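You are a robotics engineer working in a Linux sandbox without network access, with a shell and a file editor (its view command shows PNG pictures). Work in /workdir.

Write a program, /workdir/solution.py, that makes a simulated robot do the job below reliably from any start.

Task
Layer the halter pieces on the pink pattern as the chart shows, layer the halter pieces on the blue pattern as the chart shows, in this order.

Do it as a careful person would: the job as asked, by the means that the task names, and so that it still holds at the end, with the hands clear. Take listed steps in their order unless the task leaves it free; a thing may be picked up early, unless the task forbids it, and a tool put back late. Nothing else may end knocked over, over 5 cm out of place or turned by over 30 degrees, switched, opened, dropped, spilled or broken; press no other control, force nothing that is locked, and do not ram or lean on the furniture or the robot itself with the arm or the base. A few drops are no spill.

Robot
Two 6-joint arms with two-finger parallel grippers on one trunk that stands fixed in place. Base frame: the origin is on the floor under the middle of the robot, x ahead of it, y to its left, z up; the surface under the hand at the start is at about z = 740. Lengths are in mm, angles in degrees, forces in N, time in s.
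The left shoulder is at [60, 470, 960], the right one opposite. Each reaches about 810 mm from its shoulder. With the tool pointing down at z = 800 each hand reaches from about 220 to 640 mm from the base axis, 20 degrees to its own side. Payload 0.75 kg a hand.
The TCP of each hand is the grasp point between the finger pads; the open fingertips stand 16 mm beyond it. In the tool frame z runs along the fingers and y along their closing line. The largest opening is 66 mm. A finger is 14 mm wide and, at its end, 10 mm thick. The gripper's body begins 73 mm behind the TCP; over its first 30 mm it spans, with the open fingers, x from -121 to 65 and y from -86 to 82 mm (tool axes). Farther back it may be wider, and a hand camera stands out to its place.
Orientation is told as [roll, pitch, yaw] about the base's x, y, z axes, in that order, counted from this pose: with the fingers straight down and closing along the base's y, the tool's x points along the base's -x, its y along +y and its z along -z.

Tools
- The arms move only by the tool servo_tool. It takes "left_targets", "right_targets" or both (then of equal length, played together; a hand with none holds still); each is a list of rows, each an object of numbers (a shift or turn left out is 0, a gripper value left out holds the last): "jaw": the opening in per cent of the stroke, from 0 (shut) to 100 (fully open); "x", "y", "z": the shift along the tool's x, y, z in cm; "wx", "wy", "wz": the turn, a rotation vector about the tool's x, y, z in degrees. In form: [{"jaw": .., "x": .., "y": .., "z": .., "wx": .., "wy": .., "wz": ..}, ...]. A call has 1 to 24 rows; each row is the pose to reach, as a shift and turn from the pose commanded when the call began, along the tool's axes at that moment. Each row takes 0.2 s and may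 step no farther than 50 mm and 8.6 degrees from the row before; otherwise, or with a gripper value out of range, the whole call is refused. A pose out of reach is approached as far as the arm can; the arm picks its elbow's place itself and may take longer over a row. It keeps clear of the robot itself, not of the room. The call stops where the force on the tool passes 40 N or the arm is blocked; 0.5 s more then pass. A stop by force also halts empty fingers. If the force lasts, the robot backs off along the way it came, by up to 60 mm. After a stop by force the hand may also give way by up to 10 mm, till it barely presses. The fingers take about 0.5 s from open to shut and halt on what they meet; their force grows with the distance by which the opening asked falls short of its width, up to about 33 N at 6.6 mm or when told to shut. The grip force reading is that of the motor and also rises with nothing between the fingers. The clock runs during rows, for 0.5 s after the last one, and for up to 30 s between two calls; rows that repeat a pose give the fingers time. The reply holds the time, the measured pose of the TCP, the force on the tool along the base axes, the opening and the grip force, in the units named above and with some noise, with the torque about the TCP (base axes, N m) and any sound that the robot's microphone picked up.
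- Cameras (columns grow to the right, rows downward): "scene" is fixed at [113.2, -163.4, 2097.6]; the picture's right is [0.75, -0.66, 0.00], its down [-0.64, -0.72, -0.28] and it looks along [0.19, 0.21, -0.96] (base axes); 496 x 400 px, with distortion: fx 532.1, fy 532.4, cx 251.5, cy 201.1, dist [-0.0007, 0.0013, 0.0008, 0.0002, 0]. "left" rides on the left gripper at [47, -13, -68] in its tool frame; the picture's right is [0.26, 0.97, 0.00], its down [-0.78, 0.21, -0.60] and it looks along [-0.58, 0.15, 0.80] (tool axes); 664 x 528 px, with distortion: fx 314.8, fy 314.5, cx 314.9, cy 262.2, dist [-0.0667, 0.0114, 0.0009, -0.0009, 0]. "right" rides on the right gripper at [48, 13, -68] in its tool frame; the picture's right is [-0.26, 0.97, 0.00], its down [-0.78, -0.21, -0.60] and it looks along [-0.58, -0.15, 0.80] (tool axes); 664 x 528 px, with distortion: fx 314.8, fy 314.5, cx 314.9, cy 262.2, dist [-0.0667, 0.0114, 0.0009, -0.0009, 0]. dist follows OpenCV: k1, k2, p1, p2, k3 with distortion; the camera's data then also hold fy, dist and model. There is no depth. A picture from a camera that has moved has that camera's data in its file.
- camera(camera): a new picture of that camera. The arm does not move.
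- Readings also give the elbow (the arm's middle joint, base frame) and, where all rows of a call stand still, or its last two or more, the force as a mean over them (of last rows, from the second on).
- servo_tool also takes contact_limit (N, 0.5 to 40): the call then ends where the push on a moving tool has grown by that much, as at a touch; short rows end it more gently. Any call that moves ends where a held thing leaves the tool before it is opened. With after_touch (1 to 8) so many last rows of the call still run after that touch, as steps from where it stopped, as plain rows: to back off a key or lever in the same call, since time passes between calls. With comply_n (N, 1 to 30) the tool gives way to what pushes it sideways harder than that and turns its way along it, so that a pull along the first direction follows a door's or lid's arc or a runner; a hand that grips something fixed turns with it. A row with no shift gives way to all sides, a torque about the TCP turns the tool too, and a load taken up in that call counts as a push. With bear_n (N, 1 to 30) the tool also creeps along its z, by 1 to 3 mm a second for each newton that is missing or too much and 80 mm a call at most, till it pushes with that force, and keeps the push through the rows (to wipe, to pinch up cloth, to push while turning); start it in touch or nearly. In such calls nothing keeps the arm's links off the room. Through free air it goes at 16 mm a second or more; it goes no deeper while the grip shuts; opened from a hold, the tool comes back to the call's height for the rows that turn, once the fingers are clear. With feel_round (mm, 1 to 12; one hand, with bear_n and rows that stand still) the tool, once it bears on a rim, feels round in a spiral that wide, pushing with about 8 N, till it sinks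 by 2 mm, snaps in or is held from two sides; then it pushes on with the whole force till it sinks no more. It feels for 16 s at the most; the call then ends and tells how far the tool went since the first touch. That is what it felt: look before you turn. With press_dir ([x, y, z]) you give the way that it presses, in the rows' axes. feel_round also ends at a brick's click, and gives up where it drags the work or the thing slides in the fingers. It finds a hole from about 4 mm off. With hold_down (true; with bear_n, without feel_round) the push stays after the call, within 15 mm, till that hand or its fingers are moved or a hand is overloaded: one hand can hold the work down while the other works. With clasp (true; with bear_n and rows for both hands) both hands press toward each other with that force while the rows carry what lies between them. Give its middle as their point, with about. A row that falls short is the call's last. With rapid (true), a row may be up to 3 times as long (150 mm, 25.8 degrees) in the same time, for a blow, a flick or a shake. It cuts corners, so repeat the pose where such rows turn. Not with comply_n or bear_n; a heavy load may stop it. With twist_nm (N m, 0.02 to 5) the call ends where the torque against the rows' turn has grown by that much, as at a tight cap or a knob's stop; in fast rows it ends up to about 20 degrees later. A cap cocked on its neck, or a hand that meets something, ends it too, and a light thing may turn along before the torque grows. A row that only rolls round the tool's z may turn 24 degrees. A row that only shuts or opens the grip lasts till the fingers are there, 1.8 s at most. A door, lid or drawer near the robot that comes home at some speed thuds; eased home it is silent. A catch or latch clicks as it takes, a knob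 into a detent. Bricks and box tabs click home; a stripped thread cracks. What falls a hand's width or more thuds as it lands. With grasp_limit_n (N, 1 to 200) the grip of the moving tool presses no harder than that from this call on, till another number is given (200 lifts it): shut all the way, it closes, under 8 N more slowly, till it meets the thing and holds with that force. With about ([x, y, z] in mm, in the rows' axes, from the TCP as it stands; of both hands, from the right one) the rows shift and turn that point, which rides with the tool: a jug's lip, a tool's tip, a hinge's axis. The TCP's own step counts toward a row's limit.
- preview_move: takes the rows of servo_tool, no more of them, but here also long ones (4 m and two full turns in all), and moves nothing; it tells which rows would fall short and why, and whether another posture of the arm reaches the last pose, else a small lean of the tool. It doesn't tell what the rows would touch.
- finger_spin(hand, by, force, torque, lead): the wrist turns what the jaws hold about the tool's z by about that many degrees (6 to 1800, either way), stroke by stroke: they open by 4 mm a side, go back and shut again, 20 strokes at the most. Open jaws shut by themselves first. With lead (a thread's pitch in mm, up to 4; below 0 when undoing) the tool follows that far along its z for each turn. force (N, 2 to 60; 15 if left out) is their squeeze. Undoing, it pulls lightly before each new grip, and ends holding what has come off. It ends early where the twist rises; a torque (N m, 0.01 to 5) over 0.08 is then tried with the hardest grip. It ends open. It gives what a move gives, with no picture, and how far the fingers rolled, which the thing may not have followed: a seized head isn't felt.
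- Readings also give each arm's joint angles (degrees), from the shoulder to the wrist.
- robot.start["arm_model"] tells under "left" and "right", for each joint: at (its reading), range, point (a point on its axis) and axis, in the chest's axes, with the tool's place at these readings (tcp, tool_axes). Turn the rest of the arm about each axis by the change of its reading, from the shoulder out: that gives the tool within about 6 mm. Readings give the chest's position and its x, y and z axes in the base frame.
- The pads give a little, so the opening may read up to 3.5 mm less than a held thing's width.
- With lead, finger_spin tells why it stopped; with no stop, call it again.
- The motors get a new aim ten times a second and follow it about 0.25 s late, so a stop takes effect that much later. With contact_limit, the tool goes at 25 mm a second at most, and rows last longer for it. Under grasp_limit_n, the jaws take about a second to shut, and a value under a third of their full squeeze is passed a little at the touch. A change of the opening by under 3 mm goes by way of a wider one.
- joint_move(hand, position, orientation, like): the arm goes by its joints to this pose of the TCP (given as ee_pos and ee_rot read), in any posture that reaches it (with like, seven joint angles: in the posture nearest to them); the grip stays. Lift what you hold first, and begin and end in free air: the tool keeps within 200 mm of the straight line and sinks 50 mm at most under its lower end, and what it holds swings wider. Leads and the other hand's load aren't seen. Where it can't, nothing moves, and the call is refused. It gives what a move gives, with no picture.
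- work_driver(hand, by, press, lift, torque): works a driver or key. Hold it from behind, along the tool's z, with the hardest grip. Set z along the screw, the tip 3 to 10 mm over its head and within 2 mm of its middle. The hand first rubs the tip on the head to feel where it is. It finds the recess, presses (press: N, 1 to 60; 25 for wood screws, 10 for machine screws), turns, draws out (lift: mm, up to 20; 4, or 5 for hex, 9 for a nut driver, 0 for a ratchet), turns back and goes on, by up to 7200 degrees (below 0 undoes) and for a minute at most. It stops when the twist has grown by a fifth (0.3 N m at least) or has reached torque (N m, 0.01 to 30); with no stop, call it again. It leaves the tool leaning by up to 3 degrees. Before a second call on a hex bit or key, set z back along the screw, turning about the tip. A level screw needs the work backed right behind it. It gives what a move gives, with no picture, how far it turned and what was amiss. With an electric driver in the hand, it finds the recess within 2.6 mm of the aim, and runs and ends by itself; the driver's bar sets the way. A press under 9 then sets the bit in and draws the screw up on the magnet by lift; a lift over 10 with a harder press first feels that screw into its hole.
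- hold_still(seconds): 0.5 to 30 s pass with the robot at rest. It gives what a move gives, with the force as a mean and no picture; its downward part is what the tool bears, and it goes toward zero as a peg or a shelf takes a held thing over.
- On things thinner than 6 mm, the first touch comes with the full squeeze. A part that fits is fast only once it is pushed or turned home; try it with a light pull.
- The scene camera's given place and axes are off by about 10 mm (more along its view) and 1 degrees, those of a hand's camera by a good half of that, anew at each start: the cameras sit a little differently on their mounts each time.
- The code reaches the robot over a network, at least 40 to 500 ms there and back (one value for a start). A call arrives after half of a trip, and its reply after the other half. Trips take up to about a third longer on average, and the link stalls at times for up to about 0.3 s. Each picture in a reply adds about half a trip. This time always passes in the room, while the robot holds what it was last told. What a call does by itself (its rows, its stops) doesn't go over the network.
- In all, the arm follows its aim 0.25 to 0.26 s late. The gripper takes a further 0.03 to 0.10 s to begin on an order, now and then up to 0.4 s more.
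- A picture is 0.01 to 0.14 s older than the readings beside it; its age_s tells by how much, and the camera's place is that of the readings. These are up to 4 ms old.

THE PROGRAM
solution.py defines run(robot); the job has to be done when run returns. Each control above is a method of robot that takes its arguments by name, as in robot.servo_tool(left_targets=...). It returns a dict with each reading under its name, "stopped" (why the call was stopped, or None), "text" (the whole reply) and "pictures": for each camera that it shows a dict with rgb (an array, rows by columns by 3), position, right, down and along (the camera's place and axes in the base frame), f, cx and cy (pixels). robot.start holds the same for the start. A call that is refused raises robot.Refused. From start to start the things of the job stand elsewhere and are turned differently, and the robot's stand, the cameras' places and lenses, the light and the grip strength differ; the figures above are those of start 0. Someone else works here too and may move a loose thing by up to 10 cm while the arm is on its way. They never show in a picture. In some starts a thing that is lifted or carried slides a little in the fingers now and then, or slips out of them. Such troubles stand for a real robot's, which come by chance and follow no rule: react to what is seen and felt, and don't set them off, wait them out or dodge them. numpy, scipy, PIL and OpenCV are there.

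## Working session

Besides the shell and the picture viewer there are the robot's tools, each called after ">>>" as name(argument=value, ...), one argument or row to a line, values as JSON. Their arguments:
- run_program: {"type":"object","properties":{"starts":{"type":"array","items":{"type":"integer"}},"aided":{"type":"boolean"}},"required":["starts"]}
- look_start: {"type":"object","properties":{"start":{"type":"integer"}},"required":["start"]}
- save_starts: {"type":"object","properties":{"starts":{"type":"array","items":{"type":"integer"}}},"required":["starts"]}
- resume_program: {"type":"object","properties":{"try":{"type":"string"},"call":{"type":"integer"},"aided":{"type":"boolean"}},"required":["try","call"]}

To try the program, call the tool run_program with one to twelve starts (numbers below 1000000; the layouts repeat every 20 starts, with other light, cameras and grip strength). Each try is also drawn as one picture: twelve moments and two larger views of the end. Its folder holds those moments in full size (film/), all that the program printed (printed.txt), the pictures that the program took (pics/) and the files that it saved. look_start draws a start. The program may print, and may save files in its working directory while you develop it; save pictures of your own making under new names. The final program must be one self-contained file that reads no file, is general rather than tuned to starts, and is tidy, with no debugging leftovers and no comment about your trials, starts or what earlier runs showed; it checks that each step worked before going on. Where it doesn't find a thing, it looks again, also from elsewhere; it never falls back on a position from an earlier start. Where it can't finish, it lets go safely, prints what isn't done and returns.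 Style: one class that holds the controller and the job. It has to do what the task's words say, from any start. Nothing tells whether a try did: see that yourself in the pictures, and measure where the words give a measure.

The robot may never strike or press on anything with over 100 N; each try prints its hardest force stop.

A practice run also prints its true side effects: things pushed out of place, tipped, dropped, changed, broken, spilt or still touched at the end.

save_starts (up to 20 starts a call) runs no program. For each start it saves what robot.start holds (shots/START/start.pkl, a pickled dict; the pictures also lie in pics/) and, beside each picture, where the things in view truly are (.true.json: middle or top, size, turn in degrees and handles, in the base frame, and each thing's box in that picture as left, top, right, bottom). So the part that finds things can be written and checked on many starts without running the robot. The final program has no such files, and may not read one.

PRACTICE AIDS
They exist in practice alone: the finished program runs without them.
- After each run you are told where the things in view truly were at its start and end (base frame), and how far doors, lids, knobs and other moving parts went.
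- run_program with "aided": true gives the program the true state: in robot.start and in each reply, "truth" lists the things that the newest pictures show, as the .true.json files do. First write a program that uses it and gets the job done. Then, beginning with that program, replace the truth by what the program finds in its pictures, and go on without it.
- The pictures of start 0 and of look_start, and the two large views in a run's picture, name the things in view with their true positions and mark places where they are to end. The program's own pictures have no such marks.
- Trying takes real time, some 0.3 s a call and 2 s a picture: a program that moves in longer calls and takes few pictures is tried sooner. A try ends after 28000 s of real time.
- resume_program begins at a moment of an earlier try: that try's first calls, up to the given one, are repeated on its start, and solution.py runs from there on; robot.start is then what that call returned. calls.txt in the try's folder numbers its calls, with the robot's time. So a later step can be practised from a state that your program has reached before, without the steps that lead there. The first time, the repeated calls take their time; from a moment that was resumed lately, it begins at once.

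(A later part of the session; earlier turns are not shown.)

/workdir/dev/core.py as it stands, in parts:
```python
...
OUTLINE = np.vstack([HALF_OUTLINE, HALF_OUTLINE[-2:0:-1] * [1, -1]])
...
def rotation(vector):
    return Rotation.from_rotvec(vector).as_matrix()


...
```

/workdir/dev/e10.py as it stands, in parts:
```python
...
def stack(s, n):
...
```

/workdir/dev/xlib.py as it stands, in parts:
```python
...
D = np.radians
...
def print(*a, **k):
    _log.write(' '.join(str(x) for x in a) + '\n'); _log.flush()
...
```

>>> run_program(
  starts=[4,5,6,8,9,10],
  aided=true,
)

```text
start 4: the program ran to its end; ended at 538 s after 253 calls; force stops 0; side effects: none; picture: runs/017_start4/film.png
truly, at the start (base frame, mm): gold piece middle [330.0, 316.0, 750.0]; gold piece middle [505.0, -30.0, 750.0]; mesh piece middle [471.0, 143.0, 750.0]; mesh piece middle [294.0, -376.0, 750.0]; lining piece middle [295.0, -30.0, 750.0]; lining piece middle [470.0, -203.0, 750.0]; triangle cup middle [476.0, 316.0, 763.0]; triangle cup middle [476.0, -376.0, 763.0]; pink pattern middle [312.0, 143.0, 751.0], turned -90.0 degrees; blue pattern middle [312.0, -203.0, 751.0], turned -90.0 degrees; green work board middle [400.0, -30.0, 744.0], turned -90.0 degrees; black thumb nut middle [715.0, -230.0, 1175.0], turned -90.0 degrees
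truly, at the end (base frame, mm): gold piece middle [330.0, 316.0, 750.0]; gold piece middle [347.0, -211.0, 769.0]; mesh piece middle [471.0, 143.0, 750.0]; mesh piece middle [256.0, -224.0, 768.0]; lining piece middle [310.0, -215.0, 762.0]; lining piece middle [472.0, -204.0, 750.0]; triangle cup middle [476.0, 316.0, 763.0]; triangle cup middle [476.0, -376.0, 763.0]; pink pattern middle [312.0, 143.0, 751.0], turned -90.0 degrees; blue pattern middle [312.0, -203.0, 751.0], turned -90.0 degrees; green work board middle [400.0, -30.0, 744.0], turned -90.0 degrees; chart middle [740.0, -207.0, 873.0], turned -94.0 degrees

start 5: the program ran to its end; ended at 624 s after 318 calls; force stops 2, the hardest at 40 N; side effects: none; picture: runs/017_start5/film.png
truly, at the start (base frame, mm): gold piece middle [329.0, 316.0, 750.0]; gold piece middle [505.0, -30.0, 750.0]; mesh piece middle [471.0, 143.0, 750.0]; mesh piece middle [295.0, -376.0, 750.0]; lining piece middle [295.0, -30.0, 750.0]; lining piece middle [471.0, -203.0, 750.0]; triangle cup middle [476.0, 316.0, 763.0]; triangle cup middle [476.0, -376.0, 763.0]; pink pattern middle [312.0, 143.0, 751.0], turned -90.0 degrees; blue pattern middle [312.0, -203.0, 751.0], turned -90.0 degrees; green work board middle [400.0, -30.0, 744.0], turned -90.0 degrees; black thumb nut middle [715.0, -230.0, 1175.0], turned -90.0 degrees
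truly, at the end (base frame, mm): gold piece middle [329.0, 316.0, 750.0]; gold piece middle [375.0, -213.0, 773.0]; mesh piece middle [471.0, 143.0, 750.0]; mesh piece middle [245.0, -211.0, 762.0]; lining piece middle [321.0, -206.0, 763.0]; lining piece middle [306.0, -208.0, 771.0]; triangle cup middle [476.0, 316.0, 763.0]; triangle cup middle [476.0, -376.0, 763.0]; pink pattern middle [312.0, 143.0, 751.0], turned -90.0 degrees; blue pattern middle [312.0, -203.0, 751.0], turned -90.0 degrees; green work board middle [400.0, -30.0, 744.0], turned -90.0 degrees; chart middle [747.0, -241.0, 873.0], turned -96.0 degrees

start 6: the program ran to its end; ended at 667 s after 314 calls; force stops 4, the hardest at 40 N; side effects: none; picture: runs/017_start6/film.png
truly, at the start (base frame, mm): gold piece middle [330.0, 316.0, 750.0]; gold piece middle [505.0, -30.0, 750.0]; mesh piece middle [471.0, 143.0, 750.0]; mesh piece middle [294.0, -376.0, 750.0]; lining piece middle [295.0, -30.0, 750.0]; lining piece middle [470.0, -203.0, 750.0]; triangle cup middle [476.0, 316.0, 763.0]; triangle cup middle [476.0, -376.0, 763.0]; pink pattern middle [312.0, 143.0, 751.0], turned -90.0 degrees; blue pattern middle [312.0, -203.0, 751.0], turned -90.0 degrees; green work board middle [400.0, -30.0, 744.0], turned -90.0 degrees
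truly, at the end (base frame, mm): gold piece middle [330.0, 316.0, 750.0]; gold piece middle [390.0, -219.0, 763.0]; mesh piece middle [471.0, 143.0, 750.0]; mesh piece middle [302.0, -184.0, 784.0]; lining piece middle [298.0, -199.0, 761.0]; lining piece middle [303.0, -206.0, 770.0]; triangle cup middle [476.0, 316.0, 763.0]; triangle cup middle [476.0, -376.0, 763.0]; pink pattern middle [312.0, 143.0, 751.0], turned -90.0 degrees; blue pattern middle [312.0, -203.0, 751.0], turned -90.0 degrees; green work board middle [400.0, -30.0, 744.0], turned -90.0 degrees; chart middle [738.0, -247.0, 873.0], turned -88.0 degrees

start 8: the program ran to its end; ended at 640 s after 319 calls; force stops 4, the hardest at 40 N; side effects: none; picture: runs/017_start8/film.png
truly, at the start (base frame, mm): gold piece middle [329.0, 316.0, 750.0]; gold piece middle [505.0, -30.0, 750.0]; mesh piece middle [471.0, 143.0, 750.0]; mesh piece middle [295.0, -376.0, 750.0]; lining piece middle [295.0, -30.0, 750.0]; lining piece middle [471.0, -203.0, 750.0]; triangle cup middle [476.0, 316.0, 763.0]; triangle cup middle [476.0, -376.0, 763.0]; pink pattern middle [312.0, 143.0, 751.0], turned -90.0 degrees; blue pattern middle [312.0, -203.0, 751.0], turned -90.0 degrees; green work board middle [400.0, -30.0, 744.0], turned -90.0 degrees; empty bobbin middle [715.0, 150.0, 1175.0], turned -90.0 degrees; brass thumb nut middle [715.0, 205.0, 1175.0], turned -90.0 degrees; black thumb nut middle [715.0, -230.0, 1175.0], turned -90.0 degrees; tension spring middle [715.0, 260.0, 1177.0], turned -90.0 degrees; black thumb nut middle [715.0, -290.0, 1175.0], turned -90.0 degrees
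truly, at the end (base frame, mm): gold piece middle [329.0, 316.0, 750.0]; gold piece middle [349.0, -199.0, 767.0]; mesh piece middle [471.0, 143.0, 750.0]; mesh piece middle [259.0, -215.0, 761.0]; lining piece middle [320.0, -178.0, 759.0]; lining piece middle [312.0, -197.0, 774.0]; triangle cup middle [476.0, 316.0, 763.0]; triangle cup middle [476.0, -376.0, 763.0]; pink pattern middle [312.0, 143.0, 751.0], turned -90.0 degrees; blue pattern middle [312.0, -203.0, 751.0], turned -90.0 degrees; green work board middle [400.0, -30.0, 744.0], turned -90.0 degrees; chart middle [729.0, -130.0, 873.0], turned -99.0 degrees; empty bobbin middle [715.0, 150.0, 1175.0], turned -90.0 degrees; brass thumb nut middle [715.0, 205.0, 1175.0], turned -90.0 degrees; tension spring middle [715.0, 260.0, 1177.0], turned -90.0 degrees

start 9: the program ran to its end; ended at 663 s after 317 calls; force stops 4, the hardest at 40 N; side effects: none; picture: runs/017_start9/film.png
truly, at the start (base frame, mm): gold piece middle [330.0, 316.0, 750.0]; gold piece middle [505.0, -30.0, 750.0]; mesh piece middle [471.0, 143.0, 750.0]; mesh piece middle [294.0, -376.0, 750.0]; lining piece middle [295.0, -30.0, 750.0]; lining piece middle [470.0, -203.0, 750.0]; triangle cup middle [476.0, 316.0, 763.0]; triangle cup middle [476.0, -376.0, 763.0]; pink pattern middle [312.0, 143.0, 751.0], turned -90.0 degrees; blue pattern middle [312.0, -203.0, 751.0], turned -90.0 degrees; green work board middle [400.0, -30.0, 744.0], turned -90.0 degrees; empty bobbin middle [715.0, 150.0, 1175.0], turned -90.0 degrees
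truly, at the end (base frame, mm): gold piece middle [330.0, 316.0, 750.0]; gold piece middle [352.0, -230.0, 765.0]; mesh piece middle [471.0, 143.0, 750.0]; mesh piece middle [265.0, -196.0, 773.0]; lining piece middle [313.0, -234.0, 764.0]; lining piece middle [300.0, -204.0, 774.0]; triangle cup middle [476.0, 316.0, 763.0]; triangle cup middle [476.0, -376.0, 763.0]; pink pattern middle [312.0, 143.0, 751.0], turned -90.0 degrees; blue pattern middle [312.0, -203.0, 751.0], turned -90.0 degrees; green work board middle [400.0, -30.0, 744.0], turned -90.0 degrees; empty bobbin middle [715.0, 150.0, 1175.0], turned -90.0 degrees; chart middle [752.0, -210.0, 873.0], turned -88.0 degrees

start 10: the program ran to its end; ended at 644 s after 318 calls; force stops 1, the hardest at 40 N; side effects: none; picture: runs/017_start10/film.png
truly, at the start (base frame, mm): gold piece middle [330.0, 316.0, 750.0]; gold piece middle [505.0, -30.0, 750.0]; mesh piece middle [471.0, 143.0, 750.0]; mesh piece middle [294.0, -376.0, 750.0]; lining piece middle [295.0, -30.0, 750.0]; lining piece middle [470.0, -203.0, 750.0]; triangle cup middle [476.0, 316.0, 763.0]; triangle cup middle [476.0, -376.0, 763.0]; pink pattern middle [312.0, 143.0, 751.0], turned -90.0 degrees; blue pattern middle [312.0, -203.0, 751.0], turned -90.0 degrees; green work board middle [400.0, -30.0, 744.0], turned -90.0 degrees; empty bobbin middle [715.0, 150.0, 1175.0], turned -90.0 degrees; brass thumb nut middle [715.0, 205.0, 1175.0], turned -90.0 degrees; chart middle [723.0, -211.0, 873.0], turned -88.0 degrees
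truly, at the end (base frame, mm): gold piece middle [330.0, 316.0, 750.0]; gold piece middle [373.0, -208.0, 759.0]; mesh piece middle [471.0, 143.0, 750.0]; mesh piece middle [254.0, -186.0, 765.0]; lining piece middle [288.0, -208.0, 756.0]; lining piece middle [316.0, -206.0, 768.0]; triangle cup middle [476.0, 316.0, 763.0]; triangle cup middle [476.0, -376.0, 763.0]; pink pattern middle [312.0, 143.0, 751.0], turned -90.0 degrees; blue pattern middle [312.0, -203.0, 751.0], turned -90.0 degrees; green work board middle [400.0, -30.0, 744.0], turned -90.0 degrees; chart middle [723.0, -211.0, 873.0], turned -88.0 degrees; empty bobbin middle [715.0, 150.0, 1175.0], turned -90.0 degrees; brass thumb nut middle [715.0, 205.0, 1175.0], turned -90.0 degrees
```

```bash
cd /workdir && cat > dev/tab.py <<'E'
import glob,sys,collections,re
rows=collections.OrderedDict(); vs=set()
for f in sorted(glob.glob(f'runs/{sys.argv[1]}_start*/log.txt')):
    n=re.search(r'start(\d+)',f)[1]
    for l in open(f):
        if l.startswith('R '):
            p=l.split(None,5); r=eval(p[5]); vs.add(p[3])
            rows.setdefault((p[1][:4]+p[2],n),{})[p[3]]=(p[4][1:],r)
        if 'Error' in l or 'GiveUp' in l or 'LOST' in l: print(n,l.strip()[:100])
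vs=sorted(vs); print(' '*9+''.join(f'{v:>13s}' for v in vs))
for k in sorted(rows):
    print(f'{k[0]} {k[1]:>3s}'+''.join((f"{rows[k][v][0]:>5s}>{rows[k][v][1]['w']:3d}z{rows[k][v][1]['z']:<2d}"+('*' if rows[k][v][1]['w']>=135 and rows[k][v][1]['z']<(9 if v[0]=='F' else 5) else ' ') if v in rows[k] and rows[k][v][1] else ' '*13) for v in vs))
E
python3 dev/tab.py 017
```

```text
                    F1           U1           U2           U3           U4           U5           U6           U7           U8
gold1  10   74> 89z14    81> 72z17    78> 67z10    73> 69z8     77> 55z8     83> 81z7     85> 55z11    76>131z8     78> 81z7  
gold1   4   86> 85z9     87> 95z6     91> 93z8     89>104z6     93> 90z6     46> 91z9     83> 95z6     89>107z6     76>115z7  
gold1   5  128>143z8 *   76> 67z10   132>142z5     92> 50z23    83> 75z8     83> 77z17    81> 41z24    81>145z4 *   88> 83z9  
gold1   6   89>143z7 *   95>107z7     85>115z10    89> 94z10    93>133z6    117>136z9    137>114z18    97>144z4 *   98>130z6  
gold1   8   90>142z7 *  103>102z15    96> 75z16    94> 60z20    93>123z7     88> 56z20    73> 65z12    93>106z9     97>128z6  
gold1   9  101>144z8 *   97>126z6     97>109z6     99>127z5     93>135z5    109>135z5    100>137z6     97>143z4 *   93>140z5  
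lini0  10  106>145z9     89> 79z8    113>144z5     97>102z6    132>126z5     95> 82z13    85> 94z9    110>141z5    108>124z6  
lini0   4   81> 97z13    79> 95z5     86> 71z7    107>140z2 *   89> 88z22    83> 71z12    89>105z9     82> 81z18    82> 63z22 
lini0   5   88> 94z14    88> 95z6    102> 94z4    100> 83z5    102> 94z8     93> 87z11    95> 96z9     96> 87z9     89> 82z6  
lini0   6  110>145z9     91>143z4 *  103>116z14   143>114z11   112>143z5    108>144z4 *   98>114z12   107>117z5    133>136z5  
lini0   8  132>144z8 *   78> 79z10   104>104z8    133> 34z24   108>108z6     91> 95z9     73> 78z6    100>140z5    122>104z11 
lini0   9   78>135z12   114>106z13    95> 60z17    87> 53z11    97> 84z8     88> 58z21    80> 92z7     85> 71z9     86> 96z6  
lini1  10   77> 85z20   107> 70z20   111>140z2 *  119>143z2 *   99>124z4     95>143z2 *  108>144z1 *   83>122z5    119>143z2 *
lini1   5  111>107z12    87>102z17   101>135z4 *   94>101z18    87>124z6    122>114z19    82> 88z11   119> 86z19    77>136z5  
lini1   6   91>109z12    90>124z6    138>145z3 *   86>123z5    142>144z4 *   75> 80z9     86> 66z7    122>143z5     87>114z6  
lini1   8  144>145z4 *  135>144z2 *  142>144z2 *  137>145z2 *  127>141z2 *  122>145z2 *  132>143z2 *  126>135z9    118>144z2 *
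lini1   9   82> 89z11    85> 81z10    92> 69z10    80> 65z13    83> 70z11    84> 80z5    108> 80z16    89> 85z9     79> 80z5  
mesh1  10  138>145z7 *  115>104z5    142>145z3 *   98> 93z6     97>103z5    139>144z3 *  126>114z13   135>145z4 *  118>123z12 
mesh1   4  142>145z7 *  146>144z3 *  145>145z3 *  144>145z3 *  135>144z5    141>143z4 *  126>144z4 *  145>145z3 *  146>145z3 *
mesh1   5  145>145z5 *  145>145z3 *  145>145z3 *  136> 67z9     80> 89z11    72> 63z13   145>146z3 *  141>144z4 *   87> 97z11 
mesh1   6  114> 58z15   110>143z4 *   96>145z3 *   95>144z4 *  105>141z4 *  102> 96z6    111>145z3 *  105>144z4 *  116>145z3 *
mesh1   8  134>144z7 *  144>144z3 *  141>145z2 *  142>145z3 *  143>144z4 *  131>144z3 *  145>144z5    144>145z3 *  144>145z3 *
mesh1   9  144>145z6 *  135>145z4 *  141>145z3 *  130>144z3 *  133>145z3 *  130>144z3 *  129>145z3 *  131>145z3 *  145>145z3 *
```

```bash
cd /workdir && python3 - <<'E'
import glob,re
out=[]
for f in sorted(glob.glob('runs/017_start*/log.txt')):
    n=re.search(r'start(\d+)',f)[1]; cur=None
    for l in open(f):
        if l.startswith('PINCH'): at=re.search(r'\[(.*?)\] stops (\d) \((.*?)\)',l); cur=[None,n,at[1].split(),at[2],at[3]]; out.append(cur)
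        if l.startswith('R '):
            p=l.split(None,5); r=eval(p[5]); cur[0]=p[1][:4]+p[2]; cur.append(f"{p[3]}:{p[4][1:]}>{r['w']}")
for c in sorted(out,key=lambda c:str(c[0])): print(c[0],c[1],','.join(c[2]),c[3],*c[5:])
E
```

```text
None 4 -3.6,1.3 0
gold1 10 -9.9,-1.8 0 U7:76>131 U1:81>72 F1:74>89 U4:77>55 U6:85>55 U2:78>67 U3:73>69 U8:78>81 U5:83>81
gold1 4 -7.2,1.3 0 U8:76>115 U3:89>104 U7:89>107 U4:93>90 U1:87>95 F1:86>85 U6:83>95 U5:46>91 U2:91>93
gold1 5 -8.1,-1.3 1 U5:83>77 U3:92>50 U6:81>41 U1:76>67 U8:88>83 U4:83>75 U7:81>145 F1:128>143 U2:132>142
gold1 6 -7.7,0.7 1 F1:89>143 U2:85>115 U3:89>94 U1:95>107 U4:93>133 U8:98>130 U7:97>144 U5:117>136 U6:137>114
gold1 8 -7.1,-1.7 1 U1:103>102 F1:90>142 U2:96>75 U7:93>106 U4:93>123 U8:97>128 U3:94>60 U5:88>56 U6:73>65
gold1 9 -7.3,0.1 1 U6:100>137 U2:97>109 U1:97>126 U7:97>143 U3:99>127 U5:109>135 F1:101>144 U8:93>140 U4:93>135
lini0 10 -7.7,0.3 1 U4:132>126 U5:95>82 U1:89>79 U6:85>94 U3:97>102 U8:108>124 U7:110>141 U2:113>144 F1:106>145
lini0 4 -6.3,1.4 0 U4:89>88 U8:82>63 U5:83>71 U7:82>81 U2:86>71 F1:81>97 U1:79>95 U6:89>105 U3:107>140
lini0 5 -4.8,2.9 0 U3:100>83 U8:89>82 F1:88>94 U1:88>95 U5:93>87 U6:95>96 U7:96>87 U4:102>94 U2:102>94
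lini0 6 -5.,-0. 1 U8:133>136 U3:143>114 F1:110>145 U5:108>144 U7:107>117 U4:112>143 U1:91>143 U6:98>114 U2:103>116
lini0 8 -4.5,1.6 1 U3:133>34 U6:73>78 U1:78>79 U5:91>95 U2:104>104 U4:108>108 U7:100>140 F1:132>144 U8:122>104
lini0 9 -6.6,-0.2 1 U1:114>106 U2:95>60 U7:85>71 F1:78>135 U6:80>92 U8:86>96 U4:97>84 U5:88>58 U3:87>53
lini1 10 -2.3,0.3 0 U1:107>70 F1:77>85 U7:83>122 U4:99>124 U2:111>140 U6:108>144 U3:119>143 U8:119>143 U5:95>143
lini1 5 -4.6,-0. 1 U8:77>136 U6:82>88 U3:94>101 U4:87>124 F1:111>107 U5:122>114 U7:119>86 U1:87>102 U2:101>135
lini1 6 -5.5,1.3 1 U7:122>143 U4:142>144 U2:138>145 U6:86>66 U5:75>80 U3:86>123 U8:87>114 F1:91>109 U1:90>124
lini1 8 -3.9,-0.4 1 U7:126>135 U6:132>143 U2:142>144 F1:144>145 U5:122>145 U3:137>145 U4:127>141 U1:135>144 U8:118>144
lini1 9 -3.9,0.3 1 U6:108>80 U2:92>69 U8:79>80 U5:84>80 U3:80>65 F1:82>89 U4:83>70 U1:85>81 U7:89>85
mesh1 10 -7.9,1.4 0 U2:142>145 U7:135>145 F1:138>145 U5:139>144 U6:126>114 U8:118>123 U1:115>104 U4:97>103 U3:98>93
mesh1 4 -7.5,0.8 0 F1:142>145 U2:145>145 U3:144>145 U1:146>144 U8:146>145 U7:145>145 U5:141>143 U4:135>144 U6:126>144
mesh1 5 -7.1,1.5 0 U7:141>144 F1:145>145 U1:145>145 U6:145>146 U2:145>145 U3:136>67 U5:72>63 U4:80>89 U8:87>97
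mesh1 6 -5.4,-0.2 1 U1:110>143 U7:105>144 U4:105>141 U2:96>145 U5:102>96 U3:95>144 U6:111>145 U8:116>145 F1:114>58
mesh1 8 -8.7,0.3 1 U2:141>145 U3:142>145 U8:144>145 U4:143>144 U7:144>145 U6:145>144 U5:131>144 F1:134>144 U1:144>144
mesh1 9 -7.2,2.3 1 U2:141>145 U5:130>144 U1:135>145 U6:129>145 U3:130>144 U4:133>145 U7:131>145 F1:144>145 U8:145>145
```

```bash
mkdir -p /workdir/dev/sim && cd /workdir/dev/sim && cat > cloth.py <<'E'
import numpy as np, sys, cv2
sys.path.insert(0,'/workdir/dev')
from core import OUTLINE, rim, rotation
from scipy.spatial import Delaunay
from scipy import sparse
F=np.float32
def mesh(h=11.0, seed=0):
    rng=np.random.default_rng(seed); n=len(OUTLINE); ci=[0,11,n-11,n]; O=np.vstack([OUTLINE,OUTLINE[:1]]); B=[]
    for a,b in zip(ci[:-1],ci[1:]):
        P=O[a:b+1]; r=np.r_[0,np.cumsum(np.linalg.norm(np.diff(P,axis=0),axis=1))]; t=np.linspace(0,r[-1],int(round(r[-1]/(h*0.85)))+1)[:-1]
        B.append(np.c_[np.interp(t,r,P[:,0]),np.interp(t,r,P[:,1])])
    B=np.vstack(B); I=np.array([[(i+0.5*(j%2))*h,j*h*0.866] for i in range(-12,12) for j in range(-12,12)])
    a=rng.uniform(0,np.pi); I=(I+rng.uniform(0,h,2))@np.array([[np.cos(a),np.sin(a)],[-np.sin(a),np.cos(a)]])
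    I=np.array([p for p in I if cv2.pointPolygonTest(OUTLINE.astype(F),tuple(map(float,p)),True)>0.55*h])
    V=np.vstack([B,I])
    for k in range(8):
        T=Delaunay(V).simplices; A=area(V,T); T=T[np.abs(A)>3]
        E=np.unique(np.sort(np.vstack([T[:,[0,1]],T[:,[1,2]],T[:,[2,0]]]),1),axis=0)
        if k<7:
            S=np.zeros_like(V); c=np.zeros(len(V))
            for p,q in (E.T,E.T[::-1]): np.add.at(S,p,V[q]); np.add.at(c,p,1)
            V[len(B):]=(S/c[:,None])[len(B):]
    T=np.where((area(V,T)>0)[:,None],T,T[:,::-1])
    return V,T,E,len(B)
def area(V,T):
    a,b=V[T[:,1]]-V[T[:,0]],V[T[:,2]]-V[T[:,0]]; return (a[:,0]*b[:,1]-a[:,1]*b[:,0])/2
def bending(V,T):
    d={}; K=np.zeros((len(V),)*2); A=area(V,T)
    for t,tri in enumerate(T):
        for i in range(3): d.setdefault(tuple(sorted((tri[i],tri[(i+1)%3]))),[]).append((t,tri[(i+2)%3]))
    def cot(a,b): return a@b/abs(a[0]*b[1]-a[1]*b[0])
    for (i,j),o in d.items():
        if len(o)<2: continue
        (t0,k),(t1,l)=o; e0=V[j]-V[i]
        c01,c02,c03,c04=cot(e0,V[k]-V[i]),cot(e0,V[l]-V[i]),cot(-e0,V[k]-V[j]),cot(-e0,V[l]-V[j])
        v=np.array([c03+c04,c01+c02,-c01-c03,-c02-c04]); ix=[i,j,k,l]; K[np.ix_(ix,ix)]+=np.outer(v,v)/(A[t0]+A[t1])
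    return K
G=9810.
class Cloth:
    """x: (n, 3, batch). Lb: bending length; apex +x."""
    def __init__(s,Lb,mu,h=11.0,seed=0,air=1.5,c=9000.,dt=5e-4):
        s.V,s.T,s.E,s.nb=mesh(h,seed); n=len(s.V); s.Lb=np.asarray(Lb,float); s.B=len(s.Lb); s.mu=np.broadcast_to(mu,s.B).astype(F); s.dt=dt; s.air=air
        m=area(s.V,s.T).sum()/n
        s.K=sparse.csr_matrix((bending(s.V,s.T)/m).astype(F)); s.kb=(G*s.Lb**3).astype(F)
        ne=len(s.E); s.D=sparse.csr_matrix((np.r_[np.ones(ne),-np.ones(ne)].astype(F),(np.r_[np.arange(ne),np.arange(ne)],s.E.T.ravel()))); s.Dt=s.D.T.tocsr()
        s.L=np.linalg.norm(s.D@s.V,axis=1).astype(F)[:,None]; s.ks=F(c*c/m)
        s.x=np.zeros((n,3,s.B),F); s.x[:,:2]=s.V[:,:,None]; s.v=s.x*0; s.held=np.zeros((n,s.B),bool); s.prev=None
        s.corners=[int(np.argmin(np.linalg.norm(s.V-p,axis=1))) for p in ([-63,73],[-63,-73],[-75,0],[75,0])]; s.floor=None
    def step(s):
        n=len(s.V); X=s.x.reshape(n,-1); e=(s.D@X).reshape(-1,3,s.B); l=np.sqrt((e*e).sum(1))
        if s.prev is None: s.prev=l
        f=s.ks*((l-s.L)+F(0.25)*(l-s.prev))/l; s.prev=l
        a=(s.Dt@(e*f[:,None]).reshape(len(e),-1)).reshape(n,3,-1)+(s.K@(X+F(3e-4)*s.v.reshape(n,-1))).reshape(n,3,-1)*s.kb
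        v=s.v; v*=F(1-s.air*s.dt); v-=a*F(s.dt); v[:,2]-=F(G*s.dt)
        j=np.maximum(-(s.x[:,2]/F(s.dt)+v[:,2]),0); v[:,2]+=j
        t=np.sqrt(v[:,0]**2+v[:,1]**2)+F(1e-6); k=np.maximum(1-s.mu*j/t,0); v[:,0]*=k; v[:,1]*=k
        s.x+=v*F(s.dt)
    def pinch(s,at,yaw,tilt,half=6.0,gap=1.0):
        """at (B,2); yaw, tilt (B,) in degrees"""
        s.pose=np.c_[at,np.zeros(s.B),yaw,tilt,np.zeros(s.B)].astype(float); R=axes(s.pose); N=int(0.5/s.dt)
        def local(): return np.einsum('nib,bij->njb',s.x-s.pose[:,:3].T,R)
        p=local(); s.x[:,2]+=(1.5*np.exp(-(p[:,0]**2+p[:,1]**2)/150)).astype(F); pad=(np.abs(p[:,0])<half+2)&(np.abs(p[:,1])<30); s.v[:,2]+=0
        for i in range(N+300):
            w=max(gap,22*(1-i/N))/2; s.step(); p=local(); d=(np.clip(p[:,1],-w,w)-p[:,1])*pad
            if i<N*0.6: s.v[:,2]+=(F(6*G*s.dt)*np.exp(-(p[:,1]**2)/30-np.maximum(np.abs(p[:,0])-10,0)**2/50)).astype(F)
            dd=(d[:,None]*R[:,:,1].T).astype(F); s.x+=dd; s.v+=dd/F(s.dt)*F(0.5); s.v*=F(0.995)
        s.held=pad; s.hi=np.nonzero(pad); s.loc=local()[s.hi[0],:,s.hi[1]]; s.aim=s.pose.copy(); s.mid=s.pose.copy()
    def go(s,pose,T):
        """pose: x y z yaw tilt roll; straight in T seconds, followed with a lag"""
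        pose=np.broadcast_to(pose,(s.B,6)); a0=s.aim.copy(); sub=20; N=max(1,int(round(T/s.dt/sub)))
        for i in range(N):
            s.aim=a0+(pose-a0)*(i+1)/N; k=s.dt*sub/0.07; s.mid+=(s.aim-s.mid)*k; s.pose=s.pose+(s.mid-s.pose)*k
            if s.hi is None:
                for _ in range(sub): s.step()
                continue
            tgt=(np.einsum('kij,kj->ki',axes(s.pose)[s.hi[1]],s.loc)+s.pose[s.hi[1],:3]).astype(F); cur=s.x[s.hi[0],:,s.hi[1]]; vel=(tgt-cur)/F(sub*s.dt)
            for q in range(sub):
                s.step(); s.x[s.hi[0],:,s.hi[1]]=cur+vel*F((q+1)*s.dt); s.v[s.hi[0],:,s.hi[1]]=vel
    def path(s,pts,speed=50):
        for p in pts:
            p=np.broadcast_to(p,(s.B,6)); d=np.abs(p-s.aim); s.go(p,max(np.linalg.norm(d[:,:3],axis=1).max()/speed,d[:,3:].max()/35,0.02))
    def wait(s,T): s.go(s.aim.copy(),T)
    def release(s): s.hi=None
    def w(s): return np.linalg.norm(s.x[s.corners[0]]-s.x[s.corners[1]],axis=0)
    def twist(s): d=s.x[s.corners[0]]-s.x[s.corners[1]]; return np.degrees(np.arctan2(-d[0],d[1]))
    def hang(s):
        c=s.x.mean(0)-s.pose[:,:3].T; b=(s.x[s.corners[0]]+s.x[s.corners[1]])/2-s.pose[:,:3].T
        return [f"w{w:.0f}/c{c[0,i]:+.0f},{c[2,i]:.0f}/b{b[0,i]:+.0f},{b[2,i]:.0f}/t{t:+.0f}" for i,(w,t) in enumerate(zip(s.w(),s.twist()))]
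    def draw(s,i,size=200,scale=0.95,view=(35,25),centre=None):
        a,e=np.radians(view); r=np.array([np.cos(a),np.sin(a),0]); f=np.array([-np.sin(a)*np.cos(e),np.cos(a)*np.cos(e),-np.sin(e)]); u=np.cross(r,f)
        x=s.x[:,:,i].astype(float); c=x.mean(0) if centre is None else centre; im=np.full((size,size,3),255,np.uint8)
        def P(p): return np.int32(np.c_[(p-c)@r,-(p-c)@u]*scale+size/2)
        sh=x*[1,1,0]
        for t in s.T: cv2.fillConvexPoly(im,P(sh[t]),(225,225,225))
        nrm=np.cross(x[s.T[:,1]]-x[s.T[:,0]],x[s.T[:,2]]-x[s.T[:,0]]); nrm/=np.linalg.norm(nrm,axis=1)[:,None]
        for k in np.argsort(-(x[s.T].mean(1)@f)):
            d=nrm[k]@f; cv2.fillConvexPoly(im,P(x[s.T[k]]),(np.array((90,160,230) if d<0 else (220,130,90))*(0.45+0.55*abs(d))).tolist())
        return im
def axes(pose):
    a=np.radians(pose[:,3:]); z=np.zeros(len(a))
    return rotation(np.c_[z,z,a[:,0]])@rotation(np.c_[z,a[:,1],z])@rotation(np.c_[a[:,2],z,z])
def sheet(ims,cols,out='/workdir/tmp/a.png'):
    ims=list(ims)
    while len(ims)%cols: ims.append(ims[0]*0)
    cv2.imwrite(out,np.vstack([np.hstack(ims[i:i+cols]) for i in range(0,len(ims),cols)]))
def P(x,z,y=0,yaw=0,tilt=0,roll=0): return np.stack(np.broadcast_arrays(x,y,z,yaw,tilt,roll),-1).astype(float)
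E
cat > t1.py <<'E'
from cloth import *
import time
rng=np.random.default_rng(0); Lb=np.repeat([10,13,16,19,22,25],4); B=len(Lb); st=np.tile([3,6,6,9],6)
c=Cloth(Lb,0.9,seed=int(sys.argv[1]),dt=4e-4); print(len(c.V)); t=time.time()
c.pinch(np.c_[75-st,rng.normal(0,0.7,B)],np.zeros(B),np.zeros(B)); g=75-st; print(c.held.sum(0), c.x[:,2].max(0).round())
c.path([P(g,18),P(g-30,45),P(g-70,95),P(g-80,150)],60); c.wait(1.5)
for l,r in zip(Lb[::4],np.reshape(c.hang(),(-1,4))): print(l,*r)
print(time.time()-t); sheet([c.draw(i) for i in range(B)],8)
E
python3 t1.py 0
```

```text
155
[4 6 6 6 4 6 6 6 4 6 6 6 4 6 6 6 4 6 6 6 4 6 6 6] [16. 32. 18. 23. 16. 23. 23. 33. 16. 33. 33. 32. 18. 28. 28. 28. 19. 28.
 28. 28. 20. 29. 29. 29.]
10 w15/c-20,-76/b-9,-135/t+13 w15/c-32,-65/b-11,-122/t-23 w21/c-39,-78/b-19,-135/t+97 w45/c-35,-64/b-11,-121/t-7
13 w41/c-20,-76/b-0,-134/t-24 w63/c-39,-63/b-15,-119/t-11 w63/c-39,-63/b-15,-119/t-10 w52/c-31,-53/b-11,-109/t-41
16 w80/c-19,-73/b+2,-129/t-25 w79/c-30,-53/b-7,-107/t-8 w79/c-30,-53/b-7,-107/t-8 w77/c-27,-52/b-8,-107/t-47
19 w116/c-17,-71/b+0,-122/t-31 w109/c-32,-57/b-15,-108/t+15 w109/c-31,-57/b-15,-108/t+15 w113/c-31,-56/b-15,-106/t+6
22 w132/c-12,-69/b+2,-117/t-43 w127/c-30,-56/b-19,-105/t+12 w127/c-30,-56/b-19,-105/t+12 w127/c-30,-54/b-19,-102/t-2
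25 w139/c-10,-68/b+0,-115/t-46 w137/c-31,-55/b-25,-102/t+13 w137/c-31,-55/b-25,-102/t+12 w138/c-32,-52/b-27,-98/t+2
12.053807497024536
```

```bash
cd /workdir/dev/sim && cat > lib.py <<'E'
from cloth import *
import copy, time
from multiprocessing import Pool
def fresh(seed,B=24,Lb=(15.5,19.5),st=(4,9),cock=0,yaw=0,mu=(0.7,1.1),side=1.2):
    rng=np.random.default_rng(seed); c=Cloth(np.linspace(*Lb,B),rng.uniform(*mu,B),seed=seed,dt=4e-4); c.g=75-rng.uniform(*st,B)
    c.pinch(np.c_[c.g,rng.normal(0,side,B)],np.zeros(B)+yaw,np.zeros(B)-cock); return c
def lift(c,**k): c.path([P(c.g,18,**k),P(c.g-30,45,**k),P(c.g-70,95,**k),P(c.g-80,150,**k)],70); c.wait(0.8)
def flat(c):
    """largest shortfall of the base's width and height of the wide part"""
    wide=c.V[:,0]<0; return (c.w()>139)&(c.x[wide,2].max(0)<12)
END=((104,0,46,0,0),(130,0,20,0,0),(144,0,5,0,0))
def play(c,pts,d=1,speed=50,frames=None,show=()):
    p=[P(a*d,z,y,yw,t,*r) for a,y,z,t,yw,*r in pts]; first=p[0].copy(); first[...,2]=150; c.path([first,p[0]],100); c.wait(0.4)
    for q in p:
        c.path([q],speed)
        if frames is not None: frames.append([c.draw(i,150,0.75) for i in show])
    c.wait(0.5)
    if frames is not None: frames.append([c.draw(i,150,0.75,(35,60)) for i in show])
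E
cat > t2.py <<'E'
from lib import *
S=dict(U1=((10,0,125,0,0),(15,0,100,0,0),(35,0,88,0,0),(60,0,75,0,0))+END,
 F1=((-15,0,130,0,0),(-15,0,105,0,0),(-5,0,85,0,0),(30,0,65,0,0),(70,0,45,0,0),(95,0,32,0,0),(115,0,22,0,0)))
def job(seed):
    c0=fresh(seed); lift(c0); out=[' '.join(f'{w:.0f}' for w in c0.w()),' '.join(f'{w:.0f}' for w in c0.twist())]; ims=[]
    for k,pts in S.items():
        c=copy.deepcopy(c0); fr=[]; play(c,pts,-1 if k[0]=='F' else 1,frames=fr,show=(2,10)); out.append(k+' '+''.join('*' if f else '.' for f in flat(c)))
        ims+=[f[j] for j in range(2) for f in fr]
    return out,ims
with Pool(2) as p: R=p.map(job,range(2))
for o,_ in R: print(*o,sep='\n')
sheet([i for _,ims in R for i in ims],8)
E
export OMP_NUM_THREADS=1; time python3 t2.py
```

```text
83 85 76 77 87 87 89 89 120 103 106 113 115 112 116 119 120 121 121 120 122 123 122 122
-21 -21 -36 -36 -21 -21 -20 -20 27 2 9 12 11 2 3 8 7 7 5 4 7 2 4 3
U1 ........................
F1 .*...***.****..***......
66 81 54 79 99 62 78 89 76 67 77 73 113 79 116 120 97 137 97 97 122 102 99 91
88 48 12 49 -42 31 49 -21 48 16 46 76 -40 44 -62 -27 12 -103 14 14 -37 15 19 -33
U1 ....**.*....*..*........
F1 .......**.*.**.*..**...*
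real	0m35.369s
user	1m8.065s
sys	0m0.145s
```

View /workdir/tmp/a.png

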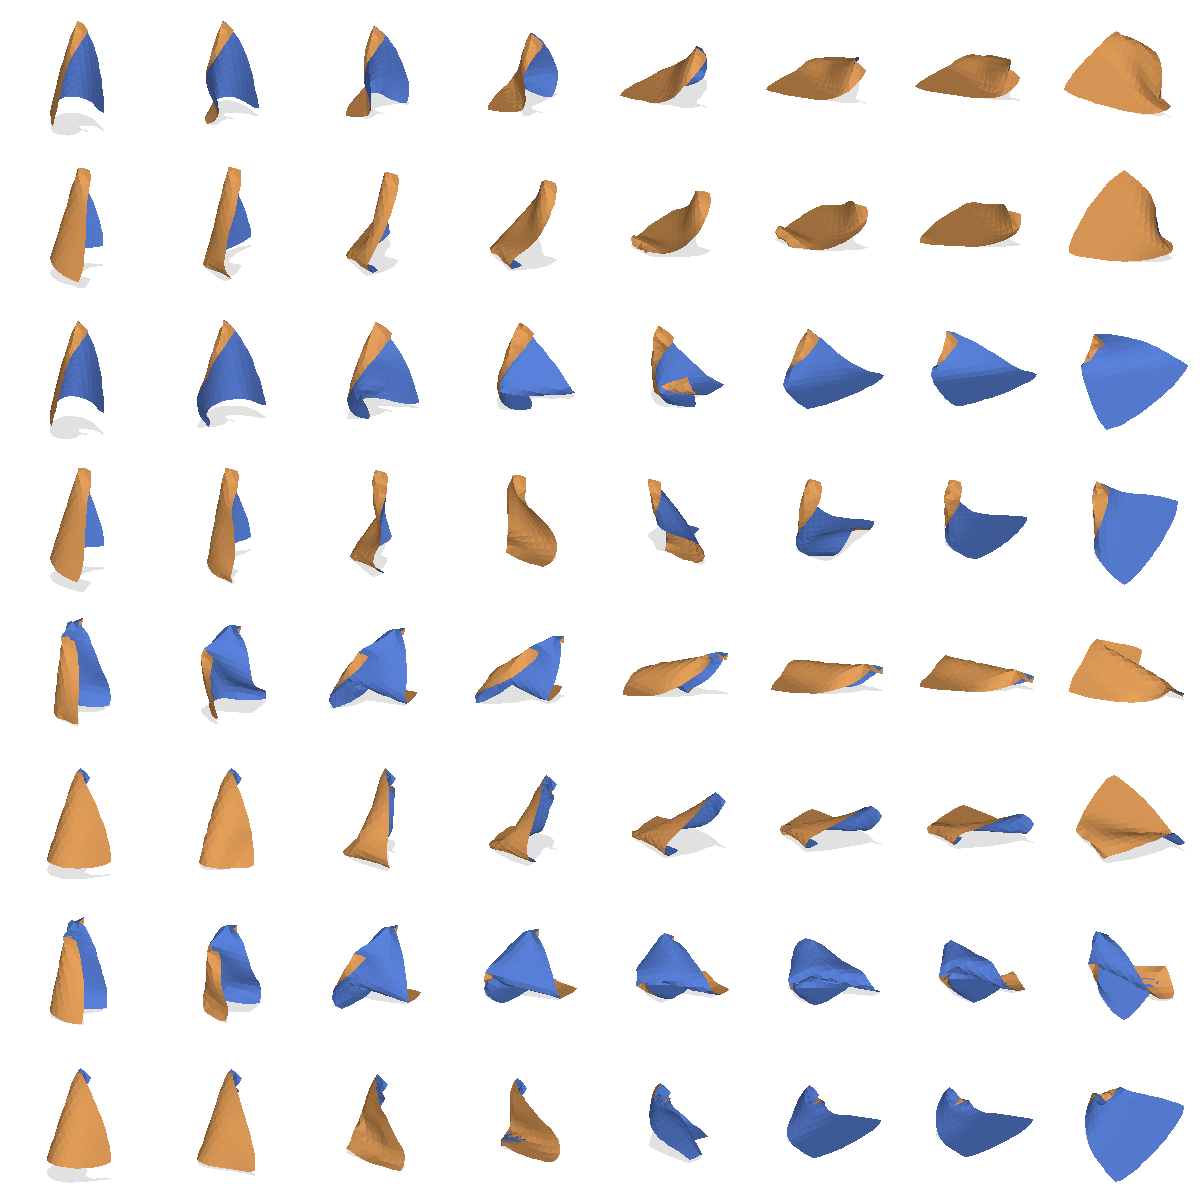

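```bash
cd /workdir/dev/sim && python3 - <<'E'
s=open('cloth.py').read()
a=s.index("        p=local(); s.x[:,2]+="); b=s.index("        s.held=pad;")
s=s[:a]+'''        p=local(); pad=(np.abs(p[:,0])<half+2)&(np.abs(p[:,1])<30); up=np.exp(-(p[:,1]**2)/30-np.maximum(np.abs(p[:,0])-10,0)**2/50)*(1-(np.arange(len(s.V))<s.nb)[:,None]*(np.abs(p[:,1])>2))
        for i in range(N+500):
            w=max(gap,30*(1-i/N))/2; s.step(); p=local(); d=(np.clip(p[:,1],-w,w)-p[:,1])*pad
            s.v+=(np.clip(d*2e5,-400*G,400*G)[:,None]*R[:,:,1].T*s.dt).astype(F); s.v*=(1-0.1*pad[:,None]).astype(F)*F(0.995)
            if i<N*0.7: s.v[:,2]+=(8*G*s.dt*up).astype(F)
            if i>N*0.2: s.v[:,2]-=(60*G*s.dt*pad*(np.arange(len(s.V))<s.nb)[:,None]).astype(F)
'''+s[b:]
open('cloth.py','w').write(s)
E
cat > t3.py <<'E'
from lib import *
def q(w): return f'{np.percentile(w,15):.0f}/{np.median(w):.0f}/{np.percentile(w,85):.0f}'
def job(seed):
    c0=fresh(seed,16); e=np.linalg.norm((c0.D@c0.x.reshape(len(c0.V),-1)).reshape(-1,3,16),axis=1)/c0.L-1; out={'strain':np.abs(e).max(0)*100,'top':c0.x[:,2].max(0)}
    lift(c0); out['0']=c0.w(); out['tw']=np.abs(c0.twist()); ims=[c0.draw(i,150,0.75) for i in (2,10)]
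    for name,seq in dict(cock=[dict(tilt=t) for t in (30,60,90,0)],un=[dict(tilt=t) for t in (-40,-80,0)],roll=[dict(roll=t) for t in (45,90,0)]).items():
        c=copy.deepcopy(c0)
        for k in seq:
            c.go(P(c.g-80,170,**k),0.8); c.wait(0.8); out[name+str(k)]=c.w(); ims.append(c.draw(6,150,0.75))
    return out,ims
with Pool(2) as p: R=p.map(job,range(4))
for k in R[0][0]: print(k,[q(o[k]) for o,_ in R])
sheet([i for _,ims in R for i in ims],12)
E
export OMP_NUM_THREADS=1; time python3 t3.py
```

```text
strain ['7/10/11', '6/8/9', '8/9/10', '6/9/9']
top ['7/8/10', '0/5/6', '7/8/9', '1/6/7']
0 ['61/114/136', '108/116/140', '64/97/137', '94/120/132']
tw ['3/10/20', '3/4/7', '1/19/51', '2/5/13']
cock{'tilt': 30} ['61/120/140', '92/103/134', '59/101/132', '79/102/125']
cock{'tilt': 60} ['73/124/132', '89/102/137', '47/130/141', '81/102/140']
cock{'tilt': 90} ['57/103/118', '83/99/136', '49/106/127', '84/107/130']
cock{'tilt': 0} ['73/109/131', '96/112/130', '73/116/127', '79/111/135']
un{'tilt': -40} ['77/102/141', '108/133/143', '105/122/128', '89/130/141']
un{'tilt': -80} ['66/78/112', '95/107/137', '63/90/117', '82/104/122']
un{'tilt': 0} ['57/111/145', '115/131/138', '68/88/120', '107/137/141']
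roll{'roll': 45} ['86/101/124', '77/100/118', '75/97/121', '74/88/127']
roll{'roll': 90} ['76/88/103', '75/89/100', '76/89/104', '68/85/100']
roll{'roll': 0} ['87/111/130', '92/113/135', '64/109/126', '80/105/119']
real	1m15.125s
user	2m25.474s
sys	0m0.256s
```

```bash
cd /workdir/dev/sim && python3 - <<'E'
s=open('cloth.py').read()
a=s.index("        p=local(); pad="); b=s.index("        s.held=pad;")
s=s[:a]+'''        q=s.V[:,:,None]-np.array([np.full(s.B,75.0),at[:,1]]); t=np.radians(yaw); u=-(q[:,0]*np.cos(t)+q[:,1]*np.sin(t)); y=-q[:,0]*np.sin(t)+q[:,1]*np.cos(t)
        pad=(u*0.7+np.abs(y)*0.4<(75-at[:,0]+half))&(np.abs(y)<25)
        for i in range(N+300):
            f=np.radians(84)*min(i/N,1); b=np.arctan(np.sin(f)*1.0); dn=np.abs(y)*np.sin(f); U=u*np.cos(b)+dn*np.sin(b); Z=np.maximum(u*np.sin(b)-dn*np.cos(b),0); Y=y*np.cos(f)
            tgt=np.stack([75-U*np.cos(t)-Y*np.sin(t),at[:,1]-U*np.sin(t)+Y*np.cos(t),Z],1).astype(F)
            s.step(); s.x=np.where(pad[:,None],tgt,s.x); s.v*=F(0.995)*~pad[:,None]
'''+s[b:]
open('cloth.py','w').write(s)
s=open('t3.py').read().replace("np.abs(e).max(0)*100","np.abs(e*~(c0.held[c0.E[:,0]]&c0.held[c0.E[:,1]])).max(0)*100")
open('t3.py','w').write(s)
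E
export OMP_NUM_THREADS=1; time python3 t3.py
```

```text
strain ['8/9/16', '5/13/16', '8/9/16', '8/15/21']
top ['7/7/12', '0/9/14', '7/7/10', '0/9/9']
0 ['51/63/85', '97/113/124', '51/72/99', '72/106/115']
tw ['19/86/157', '25/85/122', '36/68/123', '29/57/91']
cock{'tilt': 30} ['67/87/108', '76/90/102', '81/99/115', '66/98/105']
cock{'tilt': 60} ['65/81/100', '72/87/104', '71/84/105', '68/85/107']
cock{'tilt': 90} ['57/70/92', '68/84/105', '64/81/94', '69/82/100']
cock{'tilt': 0} ['69/78/100', '78/90/104', '72/86/99', '70/86/101']
un{'tilt': -40} ['73/96/112', '81/92/104', '70/102/116', '67/91/105']
un{'tilt': -80} ['76/84/106', '77/94/105', '77/88/105', '73/86/105']
un{'tilt': 0} ['70/95/115', '75/90/103', '77/96/113', '71/88/105']
roll{'roll': 45} ['72/87/115', '80/89/104', '70/103/115', '67/90/107']
roll{'roll': 90} ['63/74/89', '70/90/106', '71/86/98', '74/87/105']
roll{'roll': 0} ['67/75/98', '83/94/106', '70/84/100', '64/84/97']
real	1m13.574s
user	2m20.287s
sys	0m0.189s
```

```bash
cd /workdir/dev/sim && python3 - <<'E'
s=open('cloth.py').read()
a=s.index("    a=rng.uniform(0,np.pi)"); b=s.index("    I=np.array([p for p in I")
s=s[:a]+"    I=I+[(75-11)%h,0]; I=I+rng.normal(0,0.9,I.shape)*(I[:,:1]<55)\n"+s[b:]
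s=s.replace("            V[len(B):]=(S/c[:,None])[len(B):]","            V[len(B):]+=0.1*(S/c[:,None]-V)[len(B):]")
s=s.replace("pad=(u*0.7+np.abs(y)*0.4<(75-at[:,0]+half))&(np.abs(y)<25)","pad=(u<(75-at[:,0]+half+1))&(np.abs(y)<25)")
s=s.replace("def pinch(s,at,yaw,tilt,half=6.0,gap=1.0):","def pinch(s,at,yaw,tilt,half=7.0,gap=1.0):")
open('cloth.py','w').write(s)
s=open('lib.py').read().replace("side=1.2","side=0.8").replace("np.zeros(B)+yaw","rng.normal(0,2,B)+yaw")
open('lib.py','w').write(s)
E
export OMP_NUM_THREADS=1; time python3 t3.py
```

```text
strain ['10/12/13', '11/12/13', '10/11/12', '10/12/13']
top ['15/15/16', '14/15/15', '14/15/15', '14/15/15']
0 ['41/60/88', '36/66/90', '27/58/93', '63/69/88']
tw ['118/165/175', '95/136/147', '62/119/163', '138/149/171']
cock{'tilt': 30} ['33/57/86', '40/63/106', '34/63/91', '44/62/90']
cock{'tilt': 60} ['45/63/75', '54/68/89', '60/73/84', '42/63/78']
cock{'tilt': 90} ['42/63/75', '55/65/82', '61/67/81', '45/63/79']
cock{'tilt': 0} ['48/64/79', '58/71/97', '48/71/85', '47/64/84']
un{'tilt': -40} ['64/73/87', '64/80/104', '17/73/89', '70/82/88']
un{'tilt': -80} ['37/73/109', '85/108/131', '27/83/124', '24/57/111']
un{'tilt': 0} ['49/83/103', '74/95/132', '58/84/110', '56/70/98']
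roll{'roll': 45} ['42/62/90', '41/60/84', '32/61/92', '34/63/83']
roll{'roll': 90} ['43/62/78', '39/62/73', '42/67/87', '41/64/79']
roll{'roll': 0} ['44/60/75', '47/64/83', '36/63/79', '46/64/79']
real	1m12.163s
user	2m19.882s
sys	0m0.209s
```

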